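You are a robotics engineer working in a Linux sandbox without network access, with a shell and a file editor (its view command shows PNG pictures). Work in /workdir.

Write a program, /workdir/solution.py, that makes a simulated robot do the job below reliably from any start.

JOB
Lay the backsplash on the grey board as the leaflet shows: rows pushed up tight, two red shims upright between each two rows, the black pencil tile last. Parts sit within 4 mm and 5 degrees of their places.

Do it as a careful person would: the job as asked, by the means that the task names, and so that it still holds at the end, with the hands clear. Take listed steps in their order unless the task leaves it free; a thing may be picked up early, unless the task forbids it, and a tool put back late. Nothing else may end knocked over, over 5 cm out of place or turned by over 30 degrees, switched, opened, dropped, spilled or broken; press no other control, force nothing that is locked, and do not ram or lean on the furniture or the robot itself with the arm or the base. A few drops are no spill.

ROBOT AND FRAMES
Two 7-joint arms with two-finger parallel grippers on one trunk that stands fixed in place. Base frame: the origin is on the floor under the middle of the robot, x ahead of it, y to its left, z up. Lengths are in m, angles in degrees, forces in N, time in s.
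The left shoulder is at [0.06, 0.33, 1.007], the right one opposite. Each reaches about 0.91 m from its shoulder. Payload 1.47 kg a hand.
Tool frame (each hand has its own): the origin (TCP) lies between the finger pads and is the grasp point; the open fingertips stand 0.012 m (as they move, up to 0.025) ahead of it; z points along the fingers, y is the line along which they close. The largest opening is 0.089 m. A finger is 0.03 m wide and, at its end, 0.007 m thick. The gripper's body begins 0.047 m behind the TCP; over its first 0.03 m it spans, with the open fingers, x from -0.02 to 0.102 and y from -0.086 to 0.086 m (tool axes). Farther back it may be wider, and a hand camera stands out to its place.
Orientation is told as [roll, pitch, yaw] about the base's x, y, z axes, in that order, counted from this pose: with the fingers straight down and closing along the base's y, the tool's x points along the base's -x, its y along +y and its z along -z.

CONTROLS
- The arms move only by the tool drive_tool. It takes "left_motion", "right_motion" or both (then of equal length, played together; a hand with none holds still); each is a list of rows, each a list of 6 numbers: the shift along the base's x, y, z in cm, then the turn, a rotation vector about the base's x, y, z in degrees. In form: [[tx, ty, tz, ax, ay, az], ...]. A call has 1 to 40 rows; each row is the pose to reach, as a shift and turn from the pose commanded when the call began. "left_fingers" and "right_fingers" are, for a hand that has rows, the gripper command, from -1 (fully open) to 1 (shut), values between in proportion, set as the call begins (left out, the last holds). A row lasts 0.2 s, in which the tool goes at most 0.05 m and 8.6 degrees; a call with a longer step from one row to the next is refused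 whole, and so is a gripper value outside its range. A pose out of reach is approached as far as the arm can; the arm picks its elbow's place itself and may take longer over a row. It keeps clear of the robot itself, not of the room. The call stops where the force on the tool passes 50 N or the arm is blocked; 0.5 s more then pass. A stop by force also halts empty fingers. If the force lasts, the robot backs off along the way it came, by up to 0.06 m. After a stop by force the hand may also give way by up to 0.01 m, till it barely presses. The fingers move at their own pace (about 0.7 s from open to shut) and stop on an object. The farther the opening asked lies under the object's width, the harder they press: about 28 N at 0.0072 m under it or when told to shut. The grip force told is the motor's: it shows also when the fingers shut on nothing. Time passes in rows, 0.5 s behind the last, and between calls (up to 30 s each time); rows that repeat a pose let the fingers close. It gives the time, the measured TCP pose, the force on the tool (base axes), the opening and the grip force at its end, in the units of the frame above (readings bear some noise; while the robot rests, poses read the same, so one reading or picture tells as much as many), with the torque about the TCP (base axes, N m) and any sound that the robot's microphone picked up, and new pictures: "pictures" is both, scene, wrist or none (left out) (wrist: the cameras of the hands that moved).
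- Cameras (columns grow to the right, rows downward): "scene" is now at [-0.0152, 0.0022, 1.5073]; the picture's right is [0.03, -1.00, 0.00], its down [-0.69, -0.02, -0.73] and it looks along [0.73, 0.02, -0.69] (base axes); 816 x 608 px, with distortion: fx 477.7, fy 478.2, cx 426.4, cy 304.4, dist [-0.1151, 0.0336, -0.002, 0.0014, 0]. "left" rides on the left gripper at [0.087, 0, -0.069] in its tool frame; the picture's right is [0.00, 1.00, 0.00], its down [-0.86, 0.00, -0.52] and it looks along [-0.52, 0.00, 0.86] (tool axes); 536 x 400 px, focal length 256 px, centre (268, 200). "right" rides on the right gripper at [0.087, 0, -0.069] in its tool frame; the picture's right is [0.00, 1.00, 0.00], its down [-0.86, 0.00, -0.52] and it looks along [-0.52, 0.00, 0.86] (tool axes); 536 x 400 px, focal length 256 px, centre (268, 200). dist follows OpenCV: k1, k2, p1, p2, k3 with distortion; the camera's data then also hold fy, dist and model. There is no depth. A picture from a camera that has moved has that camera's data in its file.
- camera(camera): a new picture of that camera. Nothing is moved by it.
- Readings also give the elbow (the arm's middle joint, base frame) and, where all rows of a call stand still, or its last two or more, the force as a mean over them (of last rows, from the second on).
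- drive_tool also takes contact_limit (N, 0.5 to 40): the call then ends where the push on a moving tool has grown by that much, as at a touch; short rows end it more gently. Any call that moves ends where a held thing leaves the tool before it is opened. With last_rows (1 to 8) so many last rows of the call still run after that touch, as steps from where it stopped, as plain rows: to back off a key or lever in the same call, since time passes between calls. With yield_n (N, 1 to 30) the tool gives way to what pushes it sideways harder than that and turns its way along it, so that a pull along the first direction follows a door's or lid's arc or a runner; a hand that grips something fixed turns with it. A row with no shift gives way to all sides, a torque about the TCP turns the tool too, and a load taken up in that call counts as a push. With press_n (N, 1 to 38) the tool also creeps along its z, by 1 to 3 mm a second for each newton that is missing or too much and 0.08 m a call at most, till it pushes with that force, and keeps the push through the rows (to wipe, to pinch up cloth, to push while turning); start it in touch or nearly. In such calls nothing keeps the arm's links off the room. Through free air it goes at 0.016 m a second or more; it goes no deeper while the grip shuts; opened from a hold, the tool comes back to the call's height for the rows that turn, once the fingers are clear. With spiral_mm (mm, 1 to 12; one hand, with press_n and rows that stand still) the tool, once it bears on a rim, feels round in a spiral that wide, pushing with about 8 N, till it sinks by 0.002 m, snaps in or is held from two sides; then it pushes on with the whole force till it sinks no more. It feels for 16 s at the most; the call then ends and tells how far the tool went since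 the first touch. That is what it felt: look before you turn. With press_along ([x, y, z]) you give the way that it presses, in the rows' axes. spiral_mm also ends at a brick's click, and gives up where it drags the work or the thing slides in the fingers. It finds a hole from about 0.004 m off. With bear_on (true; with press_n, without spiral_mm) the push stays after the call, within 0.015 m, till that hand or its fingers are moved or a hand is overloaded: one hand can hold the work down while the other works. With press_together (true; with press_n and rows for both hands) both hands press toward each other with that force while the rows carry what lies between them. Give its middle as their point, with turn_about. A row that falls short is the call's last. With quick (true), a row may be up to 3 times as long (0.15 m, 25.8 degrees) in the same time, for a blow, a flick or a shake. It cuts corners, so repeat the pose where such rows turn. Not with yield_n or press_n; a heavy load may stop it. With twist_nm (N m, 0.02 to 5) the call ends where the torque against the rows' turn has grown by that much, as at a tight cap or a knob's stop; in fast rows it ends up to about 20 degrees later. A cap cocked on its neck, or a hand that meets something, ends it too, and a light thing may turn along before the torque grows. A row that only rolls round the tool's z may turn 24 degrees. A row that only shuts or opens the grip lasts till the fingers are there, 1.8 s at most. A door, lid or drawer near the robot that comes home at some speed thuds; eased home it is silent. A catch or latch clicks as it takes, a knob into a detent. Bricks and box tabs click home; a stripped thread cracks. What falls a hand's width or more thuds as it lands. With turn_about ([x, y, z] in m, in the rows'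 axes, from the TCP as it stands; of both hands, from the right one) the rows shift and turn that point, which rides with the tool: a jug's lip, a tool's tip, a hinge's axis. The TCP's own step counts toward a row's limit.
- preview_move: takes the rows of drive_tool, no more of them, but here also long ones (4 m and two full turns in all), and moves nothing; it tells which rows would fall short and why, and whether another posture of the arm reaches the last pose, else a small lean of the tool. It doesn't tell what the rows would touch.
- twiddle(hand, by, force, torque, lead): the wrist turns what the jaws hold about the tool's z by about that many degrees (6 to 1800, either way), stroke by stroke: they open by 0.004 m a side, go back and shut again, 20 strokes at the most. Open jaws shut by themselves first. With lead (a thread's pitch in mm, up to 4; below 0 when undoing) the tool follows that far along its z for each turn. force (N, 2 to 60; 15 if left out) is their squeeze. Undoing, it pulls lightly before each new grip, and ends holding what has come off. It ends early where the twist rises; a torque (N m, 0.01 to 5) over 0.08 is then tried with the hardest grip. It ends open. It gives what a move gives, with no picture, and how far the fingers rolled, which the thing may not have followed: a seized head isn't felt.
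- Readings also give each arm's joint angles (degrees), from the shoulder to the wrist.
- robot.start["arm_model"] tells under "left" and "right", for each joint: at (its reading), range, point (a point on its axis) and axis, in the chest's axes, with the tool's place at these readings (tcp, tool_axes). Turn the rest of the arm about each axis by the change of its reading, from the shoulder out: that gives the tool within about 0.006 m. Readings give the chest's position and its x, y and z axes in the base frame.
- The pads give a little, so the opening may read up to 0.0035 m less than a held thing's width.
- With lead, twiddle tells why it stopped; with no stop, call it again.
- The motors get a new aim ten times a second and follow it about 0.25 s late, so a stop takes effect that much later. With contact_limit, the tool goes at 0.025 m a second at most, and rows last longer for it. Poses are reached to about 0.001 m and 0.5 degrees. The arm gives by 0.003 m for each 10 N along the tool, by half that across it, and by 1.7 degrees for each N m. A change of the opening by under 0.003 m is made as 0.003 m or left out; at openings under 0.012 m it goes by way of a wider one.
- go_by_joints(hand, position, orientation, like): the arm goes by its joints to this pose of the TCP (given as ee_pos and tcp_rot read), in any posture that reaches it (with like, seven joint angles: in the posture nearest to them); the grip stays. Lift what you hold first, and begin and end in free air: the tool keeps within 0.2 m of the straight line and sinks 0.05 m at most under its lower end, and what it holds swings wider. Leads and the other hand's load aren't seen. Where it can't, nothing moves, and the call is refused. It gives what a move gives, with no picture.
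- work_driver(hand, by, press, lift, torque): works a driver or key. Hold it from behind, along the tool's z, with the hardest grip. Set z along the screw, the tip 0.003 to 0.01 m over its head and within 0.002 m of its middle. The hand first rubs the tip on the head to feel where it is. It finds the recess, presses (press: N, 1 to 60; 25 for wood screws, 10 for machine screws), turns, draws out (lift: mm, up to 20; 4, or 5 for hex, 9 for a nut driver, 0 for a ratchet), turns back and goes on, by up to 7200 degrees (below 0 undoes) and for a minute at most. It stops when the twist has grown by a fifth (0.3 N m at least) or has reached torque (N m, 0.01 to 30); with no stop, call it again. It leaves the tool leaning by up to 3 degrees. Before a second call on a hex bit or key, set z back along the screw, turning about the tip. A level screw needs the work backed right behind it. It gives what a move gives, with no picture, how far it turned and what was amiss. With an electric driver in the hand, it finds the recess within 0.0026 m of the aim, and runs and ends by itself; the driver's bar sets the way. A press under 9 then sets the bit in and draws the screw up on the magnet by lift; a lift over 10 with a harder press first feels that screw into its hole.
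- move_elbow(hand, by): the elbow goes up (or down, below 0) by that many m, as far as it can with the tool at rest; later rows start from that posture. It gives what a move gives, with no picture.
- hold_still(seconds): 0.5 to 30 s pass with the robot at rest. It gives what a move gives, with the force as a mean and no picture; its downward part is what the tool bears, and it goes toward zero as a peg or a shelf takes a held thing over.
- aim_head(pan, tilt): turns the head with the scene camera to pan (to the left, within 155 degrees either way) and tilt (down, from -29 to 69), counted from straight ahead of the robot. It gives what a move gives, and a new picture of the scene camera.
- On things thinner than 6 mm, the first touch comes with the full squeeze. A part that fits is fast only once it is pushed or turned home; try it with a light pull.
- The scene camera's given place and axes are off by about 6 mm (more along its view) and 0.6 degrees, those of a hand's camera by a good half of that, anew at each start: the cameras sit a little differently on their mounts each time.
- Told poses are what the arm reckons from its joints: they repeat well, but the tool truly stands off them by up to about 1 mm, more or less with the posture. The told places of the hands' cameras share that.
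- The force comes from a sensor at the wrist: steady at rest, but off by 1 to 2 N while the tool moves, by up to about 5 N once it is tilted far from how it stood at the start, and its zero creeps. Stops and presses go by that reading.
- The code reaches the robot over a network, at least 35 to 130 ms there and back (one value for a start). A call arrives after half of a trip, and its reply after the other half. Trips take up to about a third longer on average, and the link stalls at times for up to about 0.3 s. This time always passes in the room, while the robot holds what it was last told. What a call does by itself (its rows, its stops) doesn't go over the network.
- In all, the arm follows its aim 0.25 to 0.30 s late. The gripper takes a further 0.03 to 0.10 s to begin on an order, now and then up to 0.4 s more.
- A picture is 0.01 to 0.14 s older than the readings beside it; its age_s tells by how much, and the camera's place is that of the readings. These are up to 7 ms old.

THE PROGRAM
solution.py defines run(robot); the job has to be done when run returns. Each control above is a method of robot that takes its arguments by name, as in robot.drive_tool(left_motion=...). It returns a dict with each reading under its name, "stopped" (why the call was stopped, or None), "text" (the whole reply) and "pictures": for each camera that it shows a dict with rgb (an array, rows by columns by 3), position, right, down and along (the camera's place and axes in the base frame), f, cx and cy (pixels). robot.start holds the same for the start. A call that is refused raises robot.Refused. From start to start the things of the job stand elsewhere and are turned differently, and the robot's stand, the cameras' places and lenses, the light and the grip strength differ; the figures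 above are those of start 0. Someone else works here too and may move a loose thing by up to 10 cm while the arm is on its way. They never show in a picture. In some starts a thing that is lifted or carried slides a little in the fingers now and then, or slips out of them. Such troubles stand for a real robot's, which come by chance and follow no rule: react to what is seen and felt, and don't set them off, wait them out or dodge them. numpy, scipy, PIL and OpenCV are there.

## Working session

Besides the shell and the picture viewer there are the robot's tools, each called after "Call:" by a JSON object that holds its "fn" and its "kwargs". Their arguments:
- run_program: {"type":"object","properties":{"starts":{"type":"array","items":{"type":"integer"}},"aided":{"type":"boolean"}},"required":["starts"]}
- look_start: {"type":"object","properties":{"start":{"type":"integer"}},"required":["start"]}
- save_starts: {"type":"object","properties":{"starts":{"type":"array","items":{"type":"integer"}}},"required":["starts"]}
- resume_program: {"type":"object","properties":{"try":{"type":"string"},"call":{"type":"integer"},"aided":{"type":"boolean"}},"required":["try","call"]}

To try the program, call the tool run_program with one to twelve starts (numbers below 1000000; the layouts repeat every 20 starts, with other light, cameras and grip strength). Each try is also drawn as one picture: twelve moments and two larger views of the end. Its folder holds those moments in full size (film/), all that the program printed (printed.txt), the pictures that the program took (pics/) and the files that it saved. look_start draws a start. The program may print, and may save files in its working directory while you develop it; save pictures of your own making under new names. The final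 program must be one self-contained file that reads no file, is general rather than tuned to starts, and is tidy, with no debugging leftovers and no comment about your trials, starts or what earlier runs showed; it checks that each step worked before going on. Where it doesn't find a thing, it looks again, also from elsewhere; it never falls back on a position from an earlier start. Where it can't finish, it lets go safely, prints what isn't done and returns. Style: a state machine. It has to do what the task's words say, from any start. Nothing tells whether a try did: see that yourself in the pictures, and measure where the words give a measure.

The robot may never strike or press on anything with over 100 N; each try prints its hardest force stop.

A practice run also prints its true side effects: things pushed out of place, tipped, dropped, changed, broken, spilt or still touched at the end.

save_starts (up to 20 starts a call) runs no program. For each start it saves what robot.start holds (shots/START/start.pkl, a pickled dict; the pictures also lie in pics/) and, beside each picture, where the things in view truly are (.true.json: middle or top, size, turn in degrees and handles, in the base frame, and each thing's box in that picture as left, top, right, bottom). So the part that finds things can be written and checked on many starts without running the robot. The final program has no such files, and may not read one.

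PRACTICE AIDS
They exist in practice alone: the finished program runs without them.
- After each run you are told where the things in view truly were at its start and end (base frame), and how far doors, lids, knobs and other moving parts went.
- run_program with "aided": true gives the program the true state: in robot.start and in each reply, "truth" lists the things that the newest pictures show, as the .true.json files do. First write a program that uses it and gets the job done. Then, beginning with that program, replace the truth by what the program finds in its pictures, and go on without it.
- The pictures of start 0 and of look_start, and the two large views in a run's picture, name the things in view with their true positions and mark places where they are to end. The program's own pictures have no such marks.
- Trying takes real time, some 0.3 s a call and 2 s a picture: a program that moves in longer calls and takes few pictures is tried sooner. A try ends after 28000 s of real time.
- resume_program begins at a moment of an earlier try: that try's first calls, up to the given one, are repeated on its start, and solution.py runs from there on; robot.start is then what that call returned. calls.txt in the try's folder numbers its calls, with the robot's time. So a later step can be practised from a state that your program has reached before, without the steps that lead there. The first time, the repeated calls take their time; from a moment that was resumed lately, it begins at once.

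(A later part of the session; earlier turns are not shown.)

View /workdir/runs/012_start21/film.png

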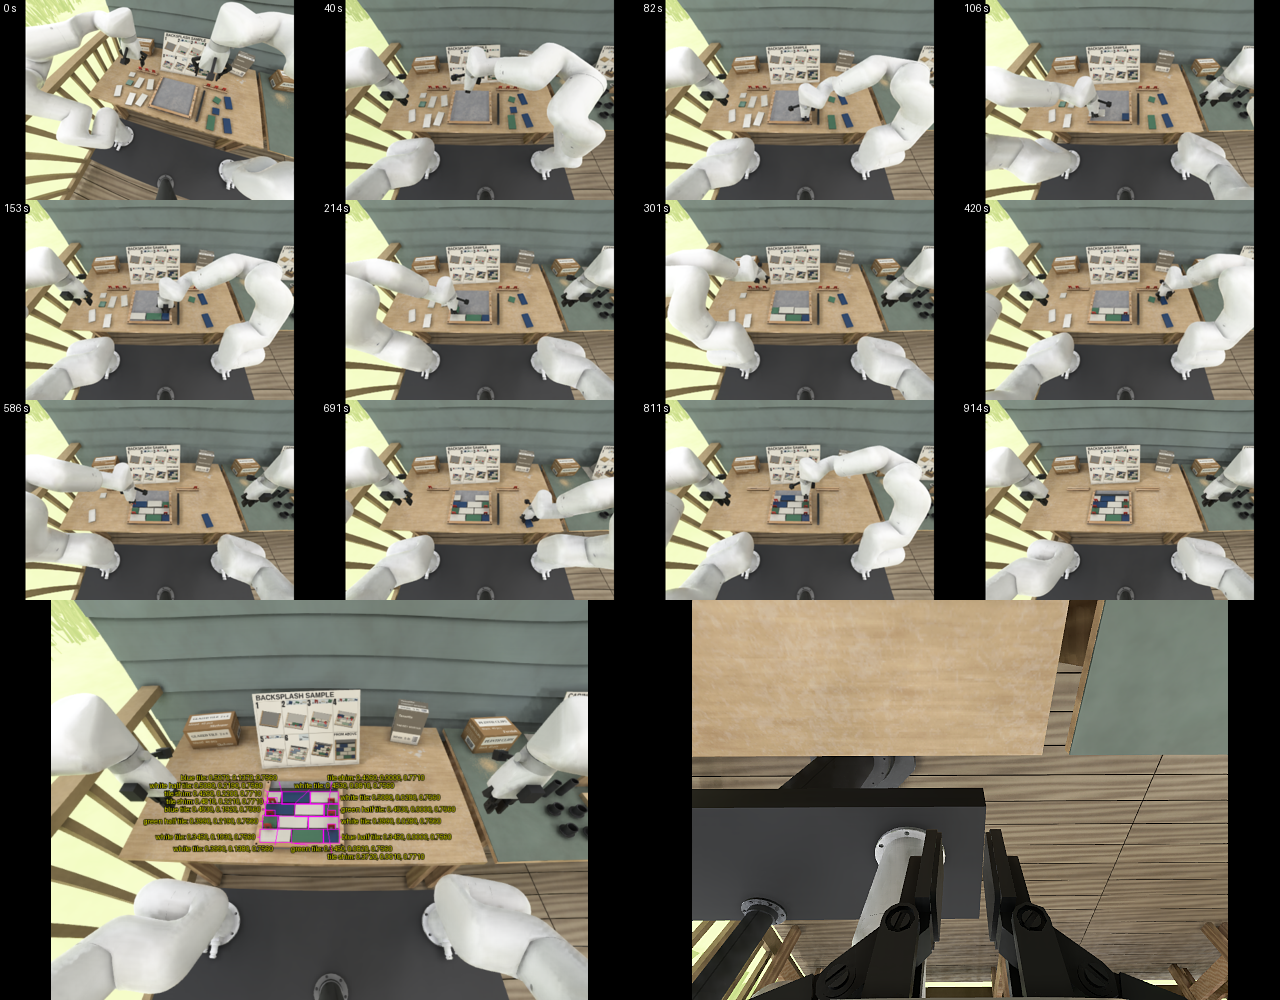

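```bash
cd /workdir && wc -l src/* && cat src/a_model.py src/b_vision.py
```

```text
  102 src/a_model.py
  232 src/b_vision.py
  174 src/c_arm.py
  134 src/d_bench.py
  525 src/e_job.py
   86 src/z_dev.py
 1253 total
"""Lay the backsplash sample on the grey board with two arms.

The head camera finds the board and the parts.  Each hand camera is calibrated on the board's screws and then
measures every part before the grip, in the fingers and after the release.  A row is laid a finger's width from
the one before it, two shims go into that gap, and the row is pushed up tight.  The pencil tile comes last.

Lengths are in metres, angles in degrees.  Board coordinates: u runs away from the inner face of the near batten,
v to the left of the board's middle, h upward from the grey face.
"""
from collections import namedtuple
from dataclasses import dataclass, replace
from enum import Enum, auto
from itertools import product

import cv2
import numpy as np
from scipy.optimize import least_squares
from scipy.spatial.transform import Rotation

# ---------------------------------------------------------------------------------------------------- the kit

# How a part's colour shows: the height down to which the sides have it, the doubt in that height, the radius of the
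# upper edges, and the width of the bare rim around it.
Glaze = namedtuple("Glaze", "foot doubt radius rim")
# size: length, width, height.  turn: the angle after which the part looks the same again.
Kind = namedtuple("Kind", "name colour size glaze turn")

FULL, HALF = (0.105, 0.050, 0.010), (0.050, 0.050, 0.010)
GLAZES = {"white": Glaze(0.008, 0.003, 0.0025, 0.0),
          "green": Glaze(0.0055, 0.003, 0.0025, 0.0),
          "blue": Glaze(0.0055, 0.003, 0.0025, 0.0)}
WHITE, GREEN, BLUE = (Kind(f"{c} tile", c, FULL, glaze, 180) for c, glaze in GLAZES.items())
WHITE_HALF, GREEN_HALF, BLUE_HALF = (Kind(f"{c} half tile", c, HALF, glaze, 90) for c, glaze in GLAZES.items())
PENCIL = Kind("pencil tile", "black", (0.269, 0.016, 0.016), Glaze(0.004, 0.004, 0.006, 0.001), 180)
SHIM = Kind("shim", "red", (0.026, 0.0044, 0.040), Glaze(0.0, 0.0, 0.0, 0.0), 180)
BOARD = Kind("board", "grey", (0.275, 0.271, 0.011), Glaze(0.011, 0.0, 0.0, 0.0), 180)
TILES = (WHITE, GREEN, BLUE, WHITE_HALF, GREEN_HALF, BLUE_HALF)

# The leaflet's rows, from the near batten on: each tile with the v of its middle.
ROWS = (((WHITE, 0.0825), (GREEN, -0.0275), (BLUE_HALF, -0.110)),
        ((GREEN_HALF, 0.110), (WHITE, 0.0275), (WHITE, -0.0825)),
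        ((BLUE, 0.0825), (WHITE, -0.0275), (GREEN_HALF, -0.110)),
        ((WHITE_HALF, 0.110), (BLUE, 0.0275), (WHITE, -0.0825)))
SHIM_V = 0.110
JOINT = SHIM.size[1]
PITCH = FULL[1] + JOINT

BOARD_HEIGHT = 0.751          # nominal; each hand feels for the true height
BATTEN_WIDTH, BATTEN_HEIGHT = 0.018, 0.008
SCREWS = np.array([(u, v, 0.0085) for u in (-0.009, 0.130, 0.2605) for v in (-0.1445, 0.1445)])

UP = np.array([0.0, 0.0, 1.0])


def spin(yaw):
    """Rotation matrix about the vertical."""
    return Rotation.from_euler("z", yaw, degrees=True).as_matrix()


def wrap(angle, period):
    return (angle + period / 2) % period - period / 2


@dataclass(eq=False)
class Frame:
    """A place and three axes (the columns of a matrix)."""
    origin: np.ndarray
    axes: np.ndarray

    def outward(self, local):
        return np.asarray(local) @ self.axes.T + self.origin

    def inward(self, points):
        return (np.asarray(points) - self.origin) @ self.axes

    @property
    def yaw(self):
        return np.degrees(np.arctan2(self.axes[1, 0], self.axes[0, 0]))


@dataclass(eq=False)
class Part(Frame):
    """A part of the kit, with the origin in its middle; match tells how well a picture bore it out."""
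    kind: Kind
    match: float = 0.0

    @property
    def half(self):
        return np.array(self.kind.size) / 2

    @property
    def top(self):
        """The height of the middle of the upper face."""
        return self.origin[2] + self.half[abs(self.axes[2]).argmax()]

    def distance(self, points):
        """Distance of points from the part's outline seen from above; negative inside."""
        flat = np.array(points, float)
        flat[..., 2] = self.origin[2]
        beyond = np.abs(self.inward(flat)[..., :2]) - self.half[:2]
        return np.linalg.norm(np.maximum(beyond, 0), axis=-1) + np.minimum(beyond.max(-1), 0)


# ----------------------------------------------------------------------------------------------------- vision

def ramp(values, low, high):
    return np.clip((values - low) / (high - low), 0, 1)


class View:
    """A picture with its camera's pose, corrected for the way the camera sits on its mount."""

    def __init__(self, picture, mount=np.zeros(6), grey=None, hidden=()):
        self.picture = picture
        self.logs = np.log(np.asarray(picture["rgb"], np.float32) + 5)
        self.grey = np.zeros(3, np.float32) if grey is None else grey
        self.signals = {}
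        self.remount(mount)
        self.clear = np.zeros(self.logs.shape[:2], np.float32)
        self.clear[2:-2, 2:-2] = 1
        for corners in hidden:
            cv2.fillConvexPoly(self.clear, cv2.convexHull(self.project(corners).round().astype(np.int32)), 0)

    def remount(self, mount):
        told = Frame(np.array(self.picture["position"], float),
                     np.column_stack([self.picture[k] for k in ("right", "down", "along")]))
        self.camera = Frame(told.outward(mount[:3]), told.axes @ Rotation.from_rotvec(mount[3:]).as_matrix())

    def project(self, points):
        local, lens = self.camera.inward(points), self.picture
        depth = np.maximum(local[..., 2], 0.01)
        x, y = local[..., 0] / depth, local[..., 1] / depth
        if lens.get("dist") is not None:
            k1, k2, p1, p2, k3 = lens["dist"]
            r2 = x * x + y * y
            gain = 1 + r2 * (k1 + r2 * (k2 + r2 * k3))
            x, y = (x * gain + 2 * p1 * x * y + p2 * (r2 + 2 * x * x),
                    y * gain + p1 * (r2 + 2 * y * y) + 2 * p2 * x * y)
        return np.stack([lens["f"] * x + lens["cx"], lens.get("fy", lens["f"]) * y + lens["cy"]], -1)

    def along_ray(self, point, z):
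        """The point at height z that the camera sees in line with the given one."""
        ray = point - self.camera.origin
        return point + ray * (z - point[2]) / ray[2]

    @staticmethod
    def read(image, pixels):
        """Values of an image at a two-dimensional array of pixel positions."""
        pixels = pixels.astype(np.float32)
        return cv2.remap(image, pixels[..., 0], pixels[..., 1], cv2.INTER_LINEAR)

    def signal(self, colour):
        """An image that runs from 0 to about 1 with the likeness to a colour; the board serves as grey card."""
        if colour not in self.signals:
            r, g, b = np.moveaxis(self.logs - self.grey, -1, 0)
            light, cool, green = (r + g + b) / 3, b - r, g - (r + b) / 2
            neutral = np.minimum(ramp(-cool, -0.30, -0.12), ramp(-green, -0.14, -0.07))
            self.signals[colour] = {
                "grey": lambda: ramp(cool, 0.0, 0.4),
                "white": lambda: ramp(b, -0.3, 0.45) * neutral,
                "green": lambda: ramp(green, 0.02, 0.17) * ramp(cool, -0.40, -0.15),
                "blue": lambda: ramp(cool, -0.05, 0.35) * ramp(-green, -0.14, -0.06),
                "black": lambda: ramp(-r, 0.0, 0.7) * ramp(cool, -0.45, -0.2) * neutral,
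                "red": lambda: ramp(r - g, 0.25, 0.9),
            }[colour]().astype(np.float32)
        return self.signals[colour]

    def mean_logs(self, points):
        """The median log colour at those of the points that are in sight."""
        pixels = self.project(points.reshape(1, -1, 3))
        return np.median(self.read(self.logs, pixels)[self.read(self.clear, pixels) > 0.99], axis=0)


def lattice(first, second, third=0.0):
    """Points (first[i], second[j], third) as an array of rows and columns."""
    return np.stack(np.broadcast_arrays(np.asarray(first)[:, None], np.asarray(second)[None, :], third), -1)


def search(view, kind, frame, span_u, span_v, floor, cell=0.002):
    """Parts of a kind that lie flat at the height floor within two spans of a frame, the best match first."""
    length, width, height = kind.size
    border = int(np.hypot(length, width) / 2 / cell) + 8
    us, vs = (np.arange(low - border * cell, high + border * cell, cell) for low, high in (span_u, span_v))
    points = frame.outward(lattice(us, vs))
    points[..., 2] = floor + (kind.glaze.foot + height) / 2
    pixels = view.project(points)
    plan, seen = view.read(view.signal(kind.colour), pixels), view.read(view.clear, pixels) > 0.99
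    core = cv2.blur(plan * seen, (int(0.6 * width / cell) | 1,) * 2) > 0.4
    core[:border] = core[-border:] = core[:, :border] = core[:, -border:] = False
    middles = np.argwhere(core)
    if not len(middles):
        return []
    inside, outside = (cv2.blur(np.where(seen, plan, fill).astype(np.float32), (2, 2)).ravel() for fill in (0.2, 0.6))
    along, across = np.linspace(-1, 1, 12) * (length / 2 - 0.005), np.linspace(-1, 1, 6) * (width / 2 - 0.005)
    strips = [lattice(along, [sign * (width / 2 + 0.0055)]) for sign in (-1, 1)]
    strips += [lattice([sign * (length / 2 + 0.0055)], across) for sign in (-1, 1)]
    index = middles @ (len(vs), 1)
    yaws = np.arange(-kind.turn / 2, kind.turn / 2, np.degrees(0.004 / length))

    def mean(image, offsets, yaw):
        steps = np.ceil(offsets.reshape(-1, 3) @ spin(yaw)[:2].T / cell).astype(int) @ (len(vs), 1)
        return image[index[:, None] + steps].mean(1)

    scores = []
    for yaw in yaws:
        around = np.array([mean(outside, strip, yaw) for strip in strips])
        scores.append(mean(inside, lattice(along, across), yaw) - (around.max(0) + around.mean(0)) / 2)
    best, turns = np.max(scores, 0), yaws[np.argmax(scores, 0)]
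    found = []
    while best.max() > 0.25:
        k = best.argmax()
        origin = np.append(points[tuple(middles[k])][:2], floor + height / 2)
        found.append(Part(origin, spin(frame.yaw + turns[k]), kind, best[k]))
        best[found[-1].distance(points[middles[:, 0], middles[:, 1]]) < 0.4 * width] = 0
    return found


def red_patches(view, frame, span_u, span_v, z, cell=0.001):
    """The middles of the shim-sized red patches within two spans of a frame, taken to lie at height z."""
    points = frame.outward(lattice(np.arange(*span_u, cell), np.arange(*span_v, cell)))
    points[..., 2] = z
    pixels = view.project(points)
    red = (view.read(view.signal("red"), pixels) > 0.35) & (view.read(view.clear, pixels) > 0.99)
    count, labels = cv2.connectedComponents(cv2.morphologyEx(red.astype(np.uint8), cv2.MORPH_CLOSE, np.ones((5, 5))))
    patches = [points[labels == label] for label in range(1, count)]
    return [patch.mean(0) for patch in patches if 0.0001 < len(patch) * cell ** 2 < 0.003]


def outline(view, part, above):
    """Points (in the part's axes) on the edges that bound the part's colour in a view, with the edges' ways."""
    foot, _, radius, rim = part.kind.glaze
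    half = part.half - (rim, rim, 0)
    bounds = np.array([UP * foot - half, half])
    eye = part.inward(view.camera.origin)
    facing = np.array([eye < bounds[0], eye > bounds[1]])
    points, ways = [], []
    for way, (a, b) in enumerate(((1, 2), (0, 2), (0, 1))):
        low, high = bounds[:, way]
        for i, j in ((0, 0), (0, 1), (1, 0), (1, 1)):
            if facing[i, a] == facing[j, b] or high - low < 0.0125:
                continue
            corner, outward, direction = np.zeros(3), np.zeros(3), np.eye(3)[way]
            corner[[a, b]], outward[[a, b]] = (bounds[i, a], bounds[j, b]), (2 * i - 1, 2 * j - 1)
            if outward[2] > 0:
                normal = np.cross(direction, eye - corner)
                corner += radius * (normal * np.sign(normal @ outward) / np.linalg.norm(normal) - outward)
            stations = np.linspace(low + 0.003, high - 0.003, int(np.clip((high - low) / 0.002, 8, 30)))
            points += [corner + direction * station for station in stations]
            ways += [direction] * len(stations)
    keep = part.outward(points)[:, 2] > above
    return np.array(points)[keep], np.array(ways)[keep]


Edges = namedtuple("Edges", "points pixels normals strengths doubts")


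def edges(view, part, reach, above):
    """Where the colour ends across a part's outline, up to reach away from it."""
    points, ways = outline(view, part, above)
    if not len(points):
        return Edges(points, np.zeros((0, 2)), np.zeros((0, 2)), np.zeros(0), np.zeros(0))
    pixels = view.project(part.outward(points))
    tangents = view.project(part.outward(points + 0.001 * ways)) - pixels
    tangents /= np.linalg.norm(tangents, axis=1, keepdims=True) + 1e-9
    normals = tangents[:, ::-1] * (1, -1)
    normals *= np.sign(((pixels - view.project(part.origin)) * normals).sum(1, keepdims=True))
    foot, doubt, *_ = part.kind.glaze
    lower = points - UP * doubt * np.isclose(points[:, 2:] + part.half[2], foot)
    doubts = abs(((view.project(part.outward(lower)) - pixels) * normals).sum(1))

    span = max(2.5, reach * view.picture["f"] / np.linalg.norm(part.origin - view.camera.origin))
    offsets = np.arange(-np.ceil(span) - 2, np.ceil(span) + 2.1, 0.5)
    lines = pixels[:, None] + offsets[:, None] * normals[:, None]
    profiles = np.mean([view.read(view.signal(part.kind.colour), lines + k * tangents[:, None]) for k in (-1, 0, 1)], 0)
    seen = view.read(view.clear, lines) > 0.99
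    drops = (profiles[:, :-6] - profiles[:, 6:] + profiles[:, 2:-4] - profiles[:, 4:-2]) * (seen[:, :-6] & seen[:, 6:])
    offsets = offsets[3:-3]
    peak = np.clip((drops * (1 - 0.3 * (offsets / span) ** 2)).argmax(1), 1, len(offsets) - 2)
    before, top, after = (drops[np.arange(len(points)), peak + k] for k in (-1, 0, 1))
    shifts = offsets[peak] + 0.25 * np.clip((after - before) / np.maximum(2 * top - before - after, 1e-6), -2, 2)
    keep = seen[:, seen.shape[1] // 2 - 4:seen.shape[1] // 2 + 5].all(1)
    return Edges(*(values[keep] for values in (points, pixels + shifts[:, None] * normals, normals, top, doubts)))


FLAT = (0.01, 0.01, 0, 0, 0, 10)          # how far a part may be off along and about its axes
IN_FINGERS = (0.01, 0.001, 0.003, 0.5, 5, 1)
ANY_WAY = (0.01, 0.01, 0.01, 10, 10, 10)


def refine(views, part, freedom=FLAT, reach=0.008, above=-np.inf):
    """Fit a part's outline to the pictures; its match is the share of the outline that they bear out."""
    scale = np.array(freedom, float)

    def moved(steps):
        change = steps * scale
        return replace(part, origin=part.outward(change[:3]),
                       axes=part.axes @ Rotation.from_rotvec(change[3:], degrees=True).as_matrix())

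    def misses(steps, found):
        trial = moved(steps)
        return np.concatenate([((view.project(trial.outward(edge.points)) - edge.pixels) * edge.normals).sum(1)
                               / np.hypot(1, edge.doubts / 1.5) for view, edge in zip(views, found)])

    steps = np.zeros(6)
    for span, softness in ((reach, 3.0), (reach * 0.6, 2.0), (reach * 0.3, 1.5), (0.0015, 1.5)):
        found = [edges(view, moved(steps), span, above) for view in views]
        strong = np.concatenate([edge.strengths for edge in found]) > 0.2
        if strong.sum() < 8:
            return replace(part, match=0.0)
        steps = least_squares(lambda s: np.append(misses(s, found)[strong], s * softness), steps,
                              loss="cauchy", f_scale=softness, max_nfev=15).x
    return replace(moved(steps), match=np.mean(strong & (abs(misses(steps, found)) < 1.8)))


def find_screw(view, guess, radius):
    """The pixel of a dark screw head on a batten within radius of a guess, or None."""
    cell, rim = 0.0004, 18
    steps = np.arange(-int(radius / cell) - rim, int(radius / cell) + rim + 1) * cell
    points = guess + lattice(steps, steps)
    pixels = view.project(points)
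    red = view.read(np.exp(view.logs[..., 0]), pixels)
    offsets = lattice(*[np.arange(-rim, rim + 1) * cell] * 2)
    distance = np.linalg.norm(offsets, axis=-1)
    ring, disc = ((distance > 0.0052) & (distance < 0.007)).astype(np.uint8), (distance < 0.0018).astype(np.uint8)
    around = cv2.erode(red * (view.read(view.clear, pixels) > 0.99), ring)
    score = ((around - cv2.dilate(red, disc)) / (around + 10))[rim:-rim, rim:-rim]
    i, j = np.unravel_index(score.argmax(), score.shape)
    if score[i, j] < 0.2:
        return None
    patch = red[i:i + 2 * rim + 1, j:j + 2 * rim + 1]
    bright, dark = np.median(patch[ring > 0]), patch[disc > 0].mean()
    weights = ramp((bright - patch) / (bright - dark), 0.25, 0.75) * (distance < 0.0062)
    return view.project(points[i + rim, j + rim] + np.tensordot(weights, offsets, 2) / weights.sum())
```

```bash
cd /workdir && cat src/c_arm.py src/d_bench.py
```

```text
# ------------------------------------------------------------------------------------------------------- arms
# A pose is (x, y, z, heading, tilt).  The heading points from the fingers to the hand camera, and the tilt leans
# the hand away from that side, about the line along which the fingers close.

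WIDEST = 0.0889
FINGER_WIDTH, FINGER_THICKNESS = 0.031, 0.007
EASY_STRETCH, LONGEST_STRETCH = 0.615, 0.651          # from the shoulder to the wrist


class Setback(Exception):
    """A step went otherwise than planned; the job looks at the bench anew."""


def pose_at(point, heading, tilt=0.0):
    return np.append(point, (heading, tilt))


def raised(pose, by):
    return pose + (0, 0, by, 0, 0)


def at_height(pose, z):
    return raised(pose, z - pose[2])


def tool_frame(position, orientation):
    return Frame(np.array(position, float),
                 Rotation.from_euler("xyz", orientation, degrees=True).as_matrix() * (-1, 1, -1))


def frame_of(pose):
    return tool_frame(pose[:3], (0, pose[4], pose[3] + 180))


def fingertip(opening):
    """How far the fingertips stand ahead of the grasp point."""
    return np.interp(opening, (0, 0.004, 0.018, 0.031, 0.05, 0.067, 0.089),
                     (0.0245, 0.0251, 0.0257, 0.0251, 0.0231, 0.0198, 0.0127))


def hang(opening, tilt):
    """How far the lowest corner of the fingers lies under the grasp point."""
    return fingertip(opening) * np.cos(np.radians(tilt)) + FINGER_WIDTH / 2 * abs(np.sin(np.radians(tilt)))


class Arm:
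    """One arm with its gripper and camera.  It keeps track of the pose that the motors were last told."""

    def __init__(self, robot, side):
        self.robot, self.side = robot, side
        self.sign = 1 if side == "left" else -1
        self.shoulder = np.array([0.06, 0.33 * self.sign, 1.007])
        self.rest_pose = np.array([0.30, 0.42 * self.sign, 1.02, 0, 0])
        self.reply = robot.start
        self.pose = self.told = self.grey = None
        self.mount = np.zeros(6)

    def reading(self, name):
        return np.array(self.reply[f"{self.side}_{name}"], float)

    @property
    def tool(self):
        return tool_frame(self.reading("ee_pos"), self.reading("tcp_rot"))

    @property
    def opening(self):
        return float(self.reading("grip_width"))

    @property
    def twist(self):
        """How far the upper arm is turned about its length; this drifts as the arm picks its elbow's place."""
        return abs(self.reading("joint angles")[2])

    def holds(self, width):
        """Whether the shut fingers have stopped on a thing of this width."""
        return abs(self.opening - width + 0.0005) < 0.0025

    def stretch(self, pose):
        """The distance from the shoulder to the wrist joint at a pose."""
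        axis = frame_of(pose).axes[:, 2]
        flange = pose[:3] - 0.247 * axis - self.shoulder
        across = flange - (flange @ axis) * axis
        return np.linalg.norm(flange - 0.076 * across / np.linalg.norm(across))

    def home(self):
        """Go by the joints to the resting pose, with the elbow up and the wrist in the middle of its range."""
        self.reply = self.robot.go_by_joints(hand=self.side, position=self.rest_pose[:3].tolist(),
                                             orientation=[0, 0, 180], like=[-20, -45, 0, 145, 0, 80, -20])
        self.pose, self.told = self.rest_pose, frame_of(self.rest_pose)
        if np.linalg.norm(self.tool.origin - self.pose[:3]) > 0.005:
            self.pose, self.told = pose_at(self.tool.origin, self.tool.yaw), self.tool

    def rest(self):
        """Leave the bench free for the other arm and for the head camera, and undo a twisted posture."""
        if not np.allclose(self.pose, self.rest_pose):
            self.glide(at_height(self.pose, max(self.pose[2], 0.85)), self.rest_pose)
            if self.twist > 45:
                self.home()

    def drive(self, poses, opening=None, look=False, **options):
        """Play one row for each pose; tells why the arm was stopped, if it was."""
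        if opening is not None:
            options[f"{self.side}_fingers"] = float(np.clip(1 - 2 * opening / WIDEST, -1, 1))
        while poses:
            count = 1
            while count < min(len(poses), 40) and abs(poses[count][3] - self.pose[3]) < 150:
                count += 1
            batch, poses = poses[:count], poses[count:]
            options[f"{self.side}_motion"] = [
                np.append((tool.origin - self.told.origin) * 100,
                          Rotation.from_matrix(tool.axes @ self.told.axes.T).as_rotvec(degrees=True)).tolist()
                for tool in map(frame_of, batch)]
            self.reply = self.robot.drive_tool(pictures="wrist" if look and not poses else "none", **options)
            self.follow(batch, bearing="press_n" in options)
            if self.reply["stopped"]:
                return self.reply["stopped"]
        return None

    def follow(self, batch, bearing):
        """Bring the record of the told pose up to date after a call."""
        tool, self.pose, path = self.tool, batch[-1], np.array([self.pose] + batch)
        if self.reply["stopped"]:
            path = np.concatenate([np.linspace(a, b, 20) for a, b in zip(path, path[1:])])
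            misses = np.linalg.norm(path[:, :3] - tool.origin, axis=1) + 0.002 * abs(wrap(path[:, 3] - tool.yaw, 360))
            self.pose = path[misses.argmin()]
        self.told = frame_of(self.pose)
        if not bearing and np.linalg.norm(self.reading("ft_force")) < 3.5:
            error = tool.origin - self.told.origin
            self.told = Frame(self.told.origin + error * np.where(abs(error) > 0.0015, 1, 0.2), self.told.axes)
            if Rotation.from_matrix(tool.axes @ self.told.axes.T).magnitude() > np.radians(0.9):
                self.told.axes = tool.axes

    def glide(self, *waypoints, opening=None, look=False):
        """Move through free air, easing in and out of each waypoint."""
        poses, start = [], self.pose
        for goal in waypoints:
            change = goal - start
            count = int(np.ceil(max(np.linalg.norm(change[:3]) / 0.028, np.linalg.norm(change[3:]) / 5.2)))
            shares = np.linspace(0, 1, count + (count == 1) + 1)[1:]
            poses += [start + change * s * s * (3 - 2 * s) for s in shares]
            start = goal
        stopped = self.drive(poses + [start], opening, look)
        if stopped:
            raise Setback(f"the {self.side} arm was stopped: {stopped}")
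        if np.linalg.norm(self.tool.origin - start[:3]) > 0.008:
            raise Setback(f"the {self.side} arm fell short of its aim")
        return self.view() if look else None

    def creep(self, *waypoints, step=0.001, **options):
        """Move slowly along straight lines; tells why the arm was stopped, if it was."""
        poses, start = [], self.pose
        for goal in waypoints:
            change = goal - start
            count = int(np.ceil(max(np.linalg.norm(change[:3]) / step, np.linalg.norm(change[3:]) / 0.7, 1)))
            poses += list(np.linspace(start, goal, count + 1)[1:])
            start = goal
        return self.drive(poses, **options)

    def feel(self, *waypoints, step=0.001, limit=3.0):
        """Creep until something is touched; tells whether it was."""
        return bool(self.creep(*waypoints, step=step, contact_limit=limit))

    def set_fingers(self, opening):
        self.drive([self.pose] * 4, opening)

    def view(self):
        """The hand camera's picture in the last reply, with the fingers masked."""
        gap, tip = self.opening / 2 - 0.001, fingertip(self.opening)
        blocks = ((0.0165, 0.0135, -0.03, tip + 0.001), (0.020, 0.024, -0.04, -0.008), (0.020, 0.035, -0.05, -0.028))
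        hidden = [self.tool.outward([(x, sign * y, z) for x in (-half, half) for y in (gap, gap + thick) for z in zs])
                  for sign in (-1, 1) for half, thick, *zs in blocks]
        return View(self.reply["pictures"][self.side], self.mount, self.grey, hidden)


# ------------------------------------------------------------------------------------------------------ bench

FINGER_GAP = 0.011            # a row is laid this far from the one before it, which leaves room for a finger
SHIM_PLAY = 0.0026            # a shim goes into a gap this much wider than itself, where it cannot topple
SPAN_U, SPAN_V = (-0.07, 0.36), (-0.58, 0.58)
LEAST_ROOM, AMPLE_ROOM = FINGER_THICKNESS + 0.0035, FINGER_THICKNESS + 0.011


@dataclass(eq=False)
class Slot:
    """A part's place in the pattern.  The part is first set down slack farther from the near batten."""
    kind: Kind
    row: int
    u: float
    v: float
    slack: float
    part: Part = None
    pushed_to: float = None

    @property
    def at_end(self):
        return abs(self.v) + self.kind.size[0] / 2 > SHIM_V

    @property
    def backed(self):
        """Whether something stops the part when it is pushed: the batten, a shim or, for the pencil, the last row."""
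        return self.row == 0 or self.at_end

    def __str__(self):
        return f"{self.kind.name} of row {self.row + 1} at {self.v * 1000:+.0f} mm"


def pattern():
    """The slots row by row, in the order of the work; the pencil tile makes a row of its own."""
    rows = []
    for row, tiles in enumerate(ROWS):
        near = row * PITCH
        slots = [Slot(kind, row, near + FULL[1] / 2, v, FINGER_GAP - JOINT * (row > 0)) for kind, v in tiles]
        if row:
            slots += [Slot(SHIM, row, near - JOINT / 2, v, SHIM_PLAY / 2) for v in (SHIM_V, -SHIM_V)]
        rows.append(slots)
    far = len(ROWS) * PITCH - JOINT
    return rows + [[Slot(PENCIL, len(ROWS), far + PENCIL.size[1] / 2, 0.0, FINGER_GAP)]]


class Bench:
    """What is known of the bench: the board, the racks, the loose parts and the filled slots."""

    def __init__(self, board):
        self.board = board
        self.rows = pattern()
        self.slots = [slot for row in self.rows for slot in row]
        self.loose, self.racks = [], []

    @property
    def table(self):
        return self.board.origin[2] - BOARD.size[2]

    @property
    def laid(self):
        return [slot.part for slot in self.slots if slot.part]

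    def block(self, u, v, length, width, top):
        """A fixed thing that stands on the table and reaches top above the grey face."""
        height = top + BOARD.size[2]
        kind = Kind("fixture", None, (length, width, height), None, 180)
        return Part(self.board.outward((u, v, top - height / 2)), self.board.axes, kind)

    @property
    def fixtures(self):
        (length, width, _), wide = BOARD.size, BATTEN_WIDTH
        sides = [self.block((length - wide) / 2, sign * (width + wide) / 2, length + wide, wide, BATTEN_HEIGHT)
                 for sign in (-1, 1)]
        return sides + self.racks + [self.block(-wide / 2, 0, wide, width, BATTEN_HEIGHT),
                                     self.block(length / 2, 0, length, width, 0)]

    def target(self, slot, slack=0.0):
        """The slot's part as it is to lie."""
        return Part(self.board.outward((slot.u + slack, slot.v, slot.kind.size[2] / 2)),
                    spin(self.board.yaw + 90), slot.kind)

    def error(self, slot):
        """How far the slot's part is from its place: along u, along v and in yaw."""
        u, v, _ = self.board.inward(slot.part.origin)
        return u - slot.u, v - slot.v, wrap(slot.part.yaw - self.board.yaw - 90, slot.kind.turn)

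    def aim(self, slot):
        """How far short of its place a tile is to be pushed for now: it leaves a gap until its shim is in."""
        waiting = any(other.kind is SHIM and not other.part and abs(other.v - slot.v) < slot.kind.size[0] / 2
                      for other in self.rows[slot.row])
        return SHIM_PLAY if waiting else 0.0

    def lane(self, slot):
        """The range of v within which a slot's tile fits between the battens and its laid neighbours."""
        low, high = -BOARD.size[1] / 2, BOARD.size[1] / 2
        for other in self.rows[slot.row]:
            if other.part and other is not slot and other.kind is not SHIM and slot.kind is not SHIM:
                v = self.board.inward(other.part.origin)[1]
                if other.v > slot.v:
                    high = min(high, v - other.part.half[0])
                else:
                    low = max(low, v + other.part.half[0])
        return low + slot.kind.size[0] / 2, high - slot.kind.size[0] / 2

    def floor(self, point):
        """The height of the table or the board under a point."""
        return self.board.origin[2] if self.fixtures[-1].distance(point) < 0 else self.table

    def clearance(self, points, height, apart_from):
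        """Distances of points from all that reaches above a height; fingers are thicker farther up."""
        distances = [np.full(points.shape[:-1], 1.0)]
        for thing in self.fixtures + self.loose + self.laid:
            rise = thing.top - height
            if thing is not apart_from and rise > 0.0005 and thing.distance(points.mean((0, 1))) < 0.2:
                bulge = np.interp(rise, (0.0076, 0.008, 0.036, 0.045), (0, 0.007, 0.007, 0.016))
                distances.append(thing.distance(points) - bulge)
        return np.min(distances, 0)

    def room(self, part, heading, offset, height):
        """The free width beside a part, on its worse side, for fingers whose tips go down to a height."""
        along = offset + np.linspace(-1, 1, 13) * (FINGER_WIDTH / 2 + 0.002)
        widths = np.arange(0, AMPLE_ROOM, 0.0005)
        frame = Frame(part.origin, spin(heading))
        free = np.min([self.clearance(frame.outward(lattice(along, sign * (part.half[1] + widths))), height, part)
                       for sign in (-1, 1)], axis=(0, 1)) > 0
        return AMPLE_ROOM if free.all() else widths[free.argmin()]

    def clear_of_leaflet(self, pose):
        """Whether the hand camera stays in front of the leaflet, which leans back behind the board."""
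        corners = frame_of(pose).outward([(x, y, z) for x, z in ((0.105, -0.045), (0.115, -0.09)) for y in (-0.03, 0.03)])
        u, v, h = self.board.inward(corners).T
        return bool(np.all((u < 0.328 + h / 2) | (abs(v) > 0.27)))
```

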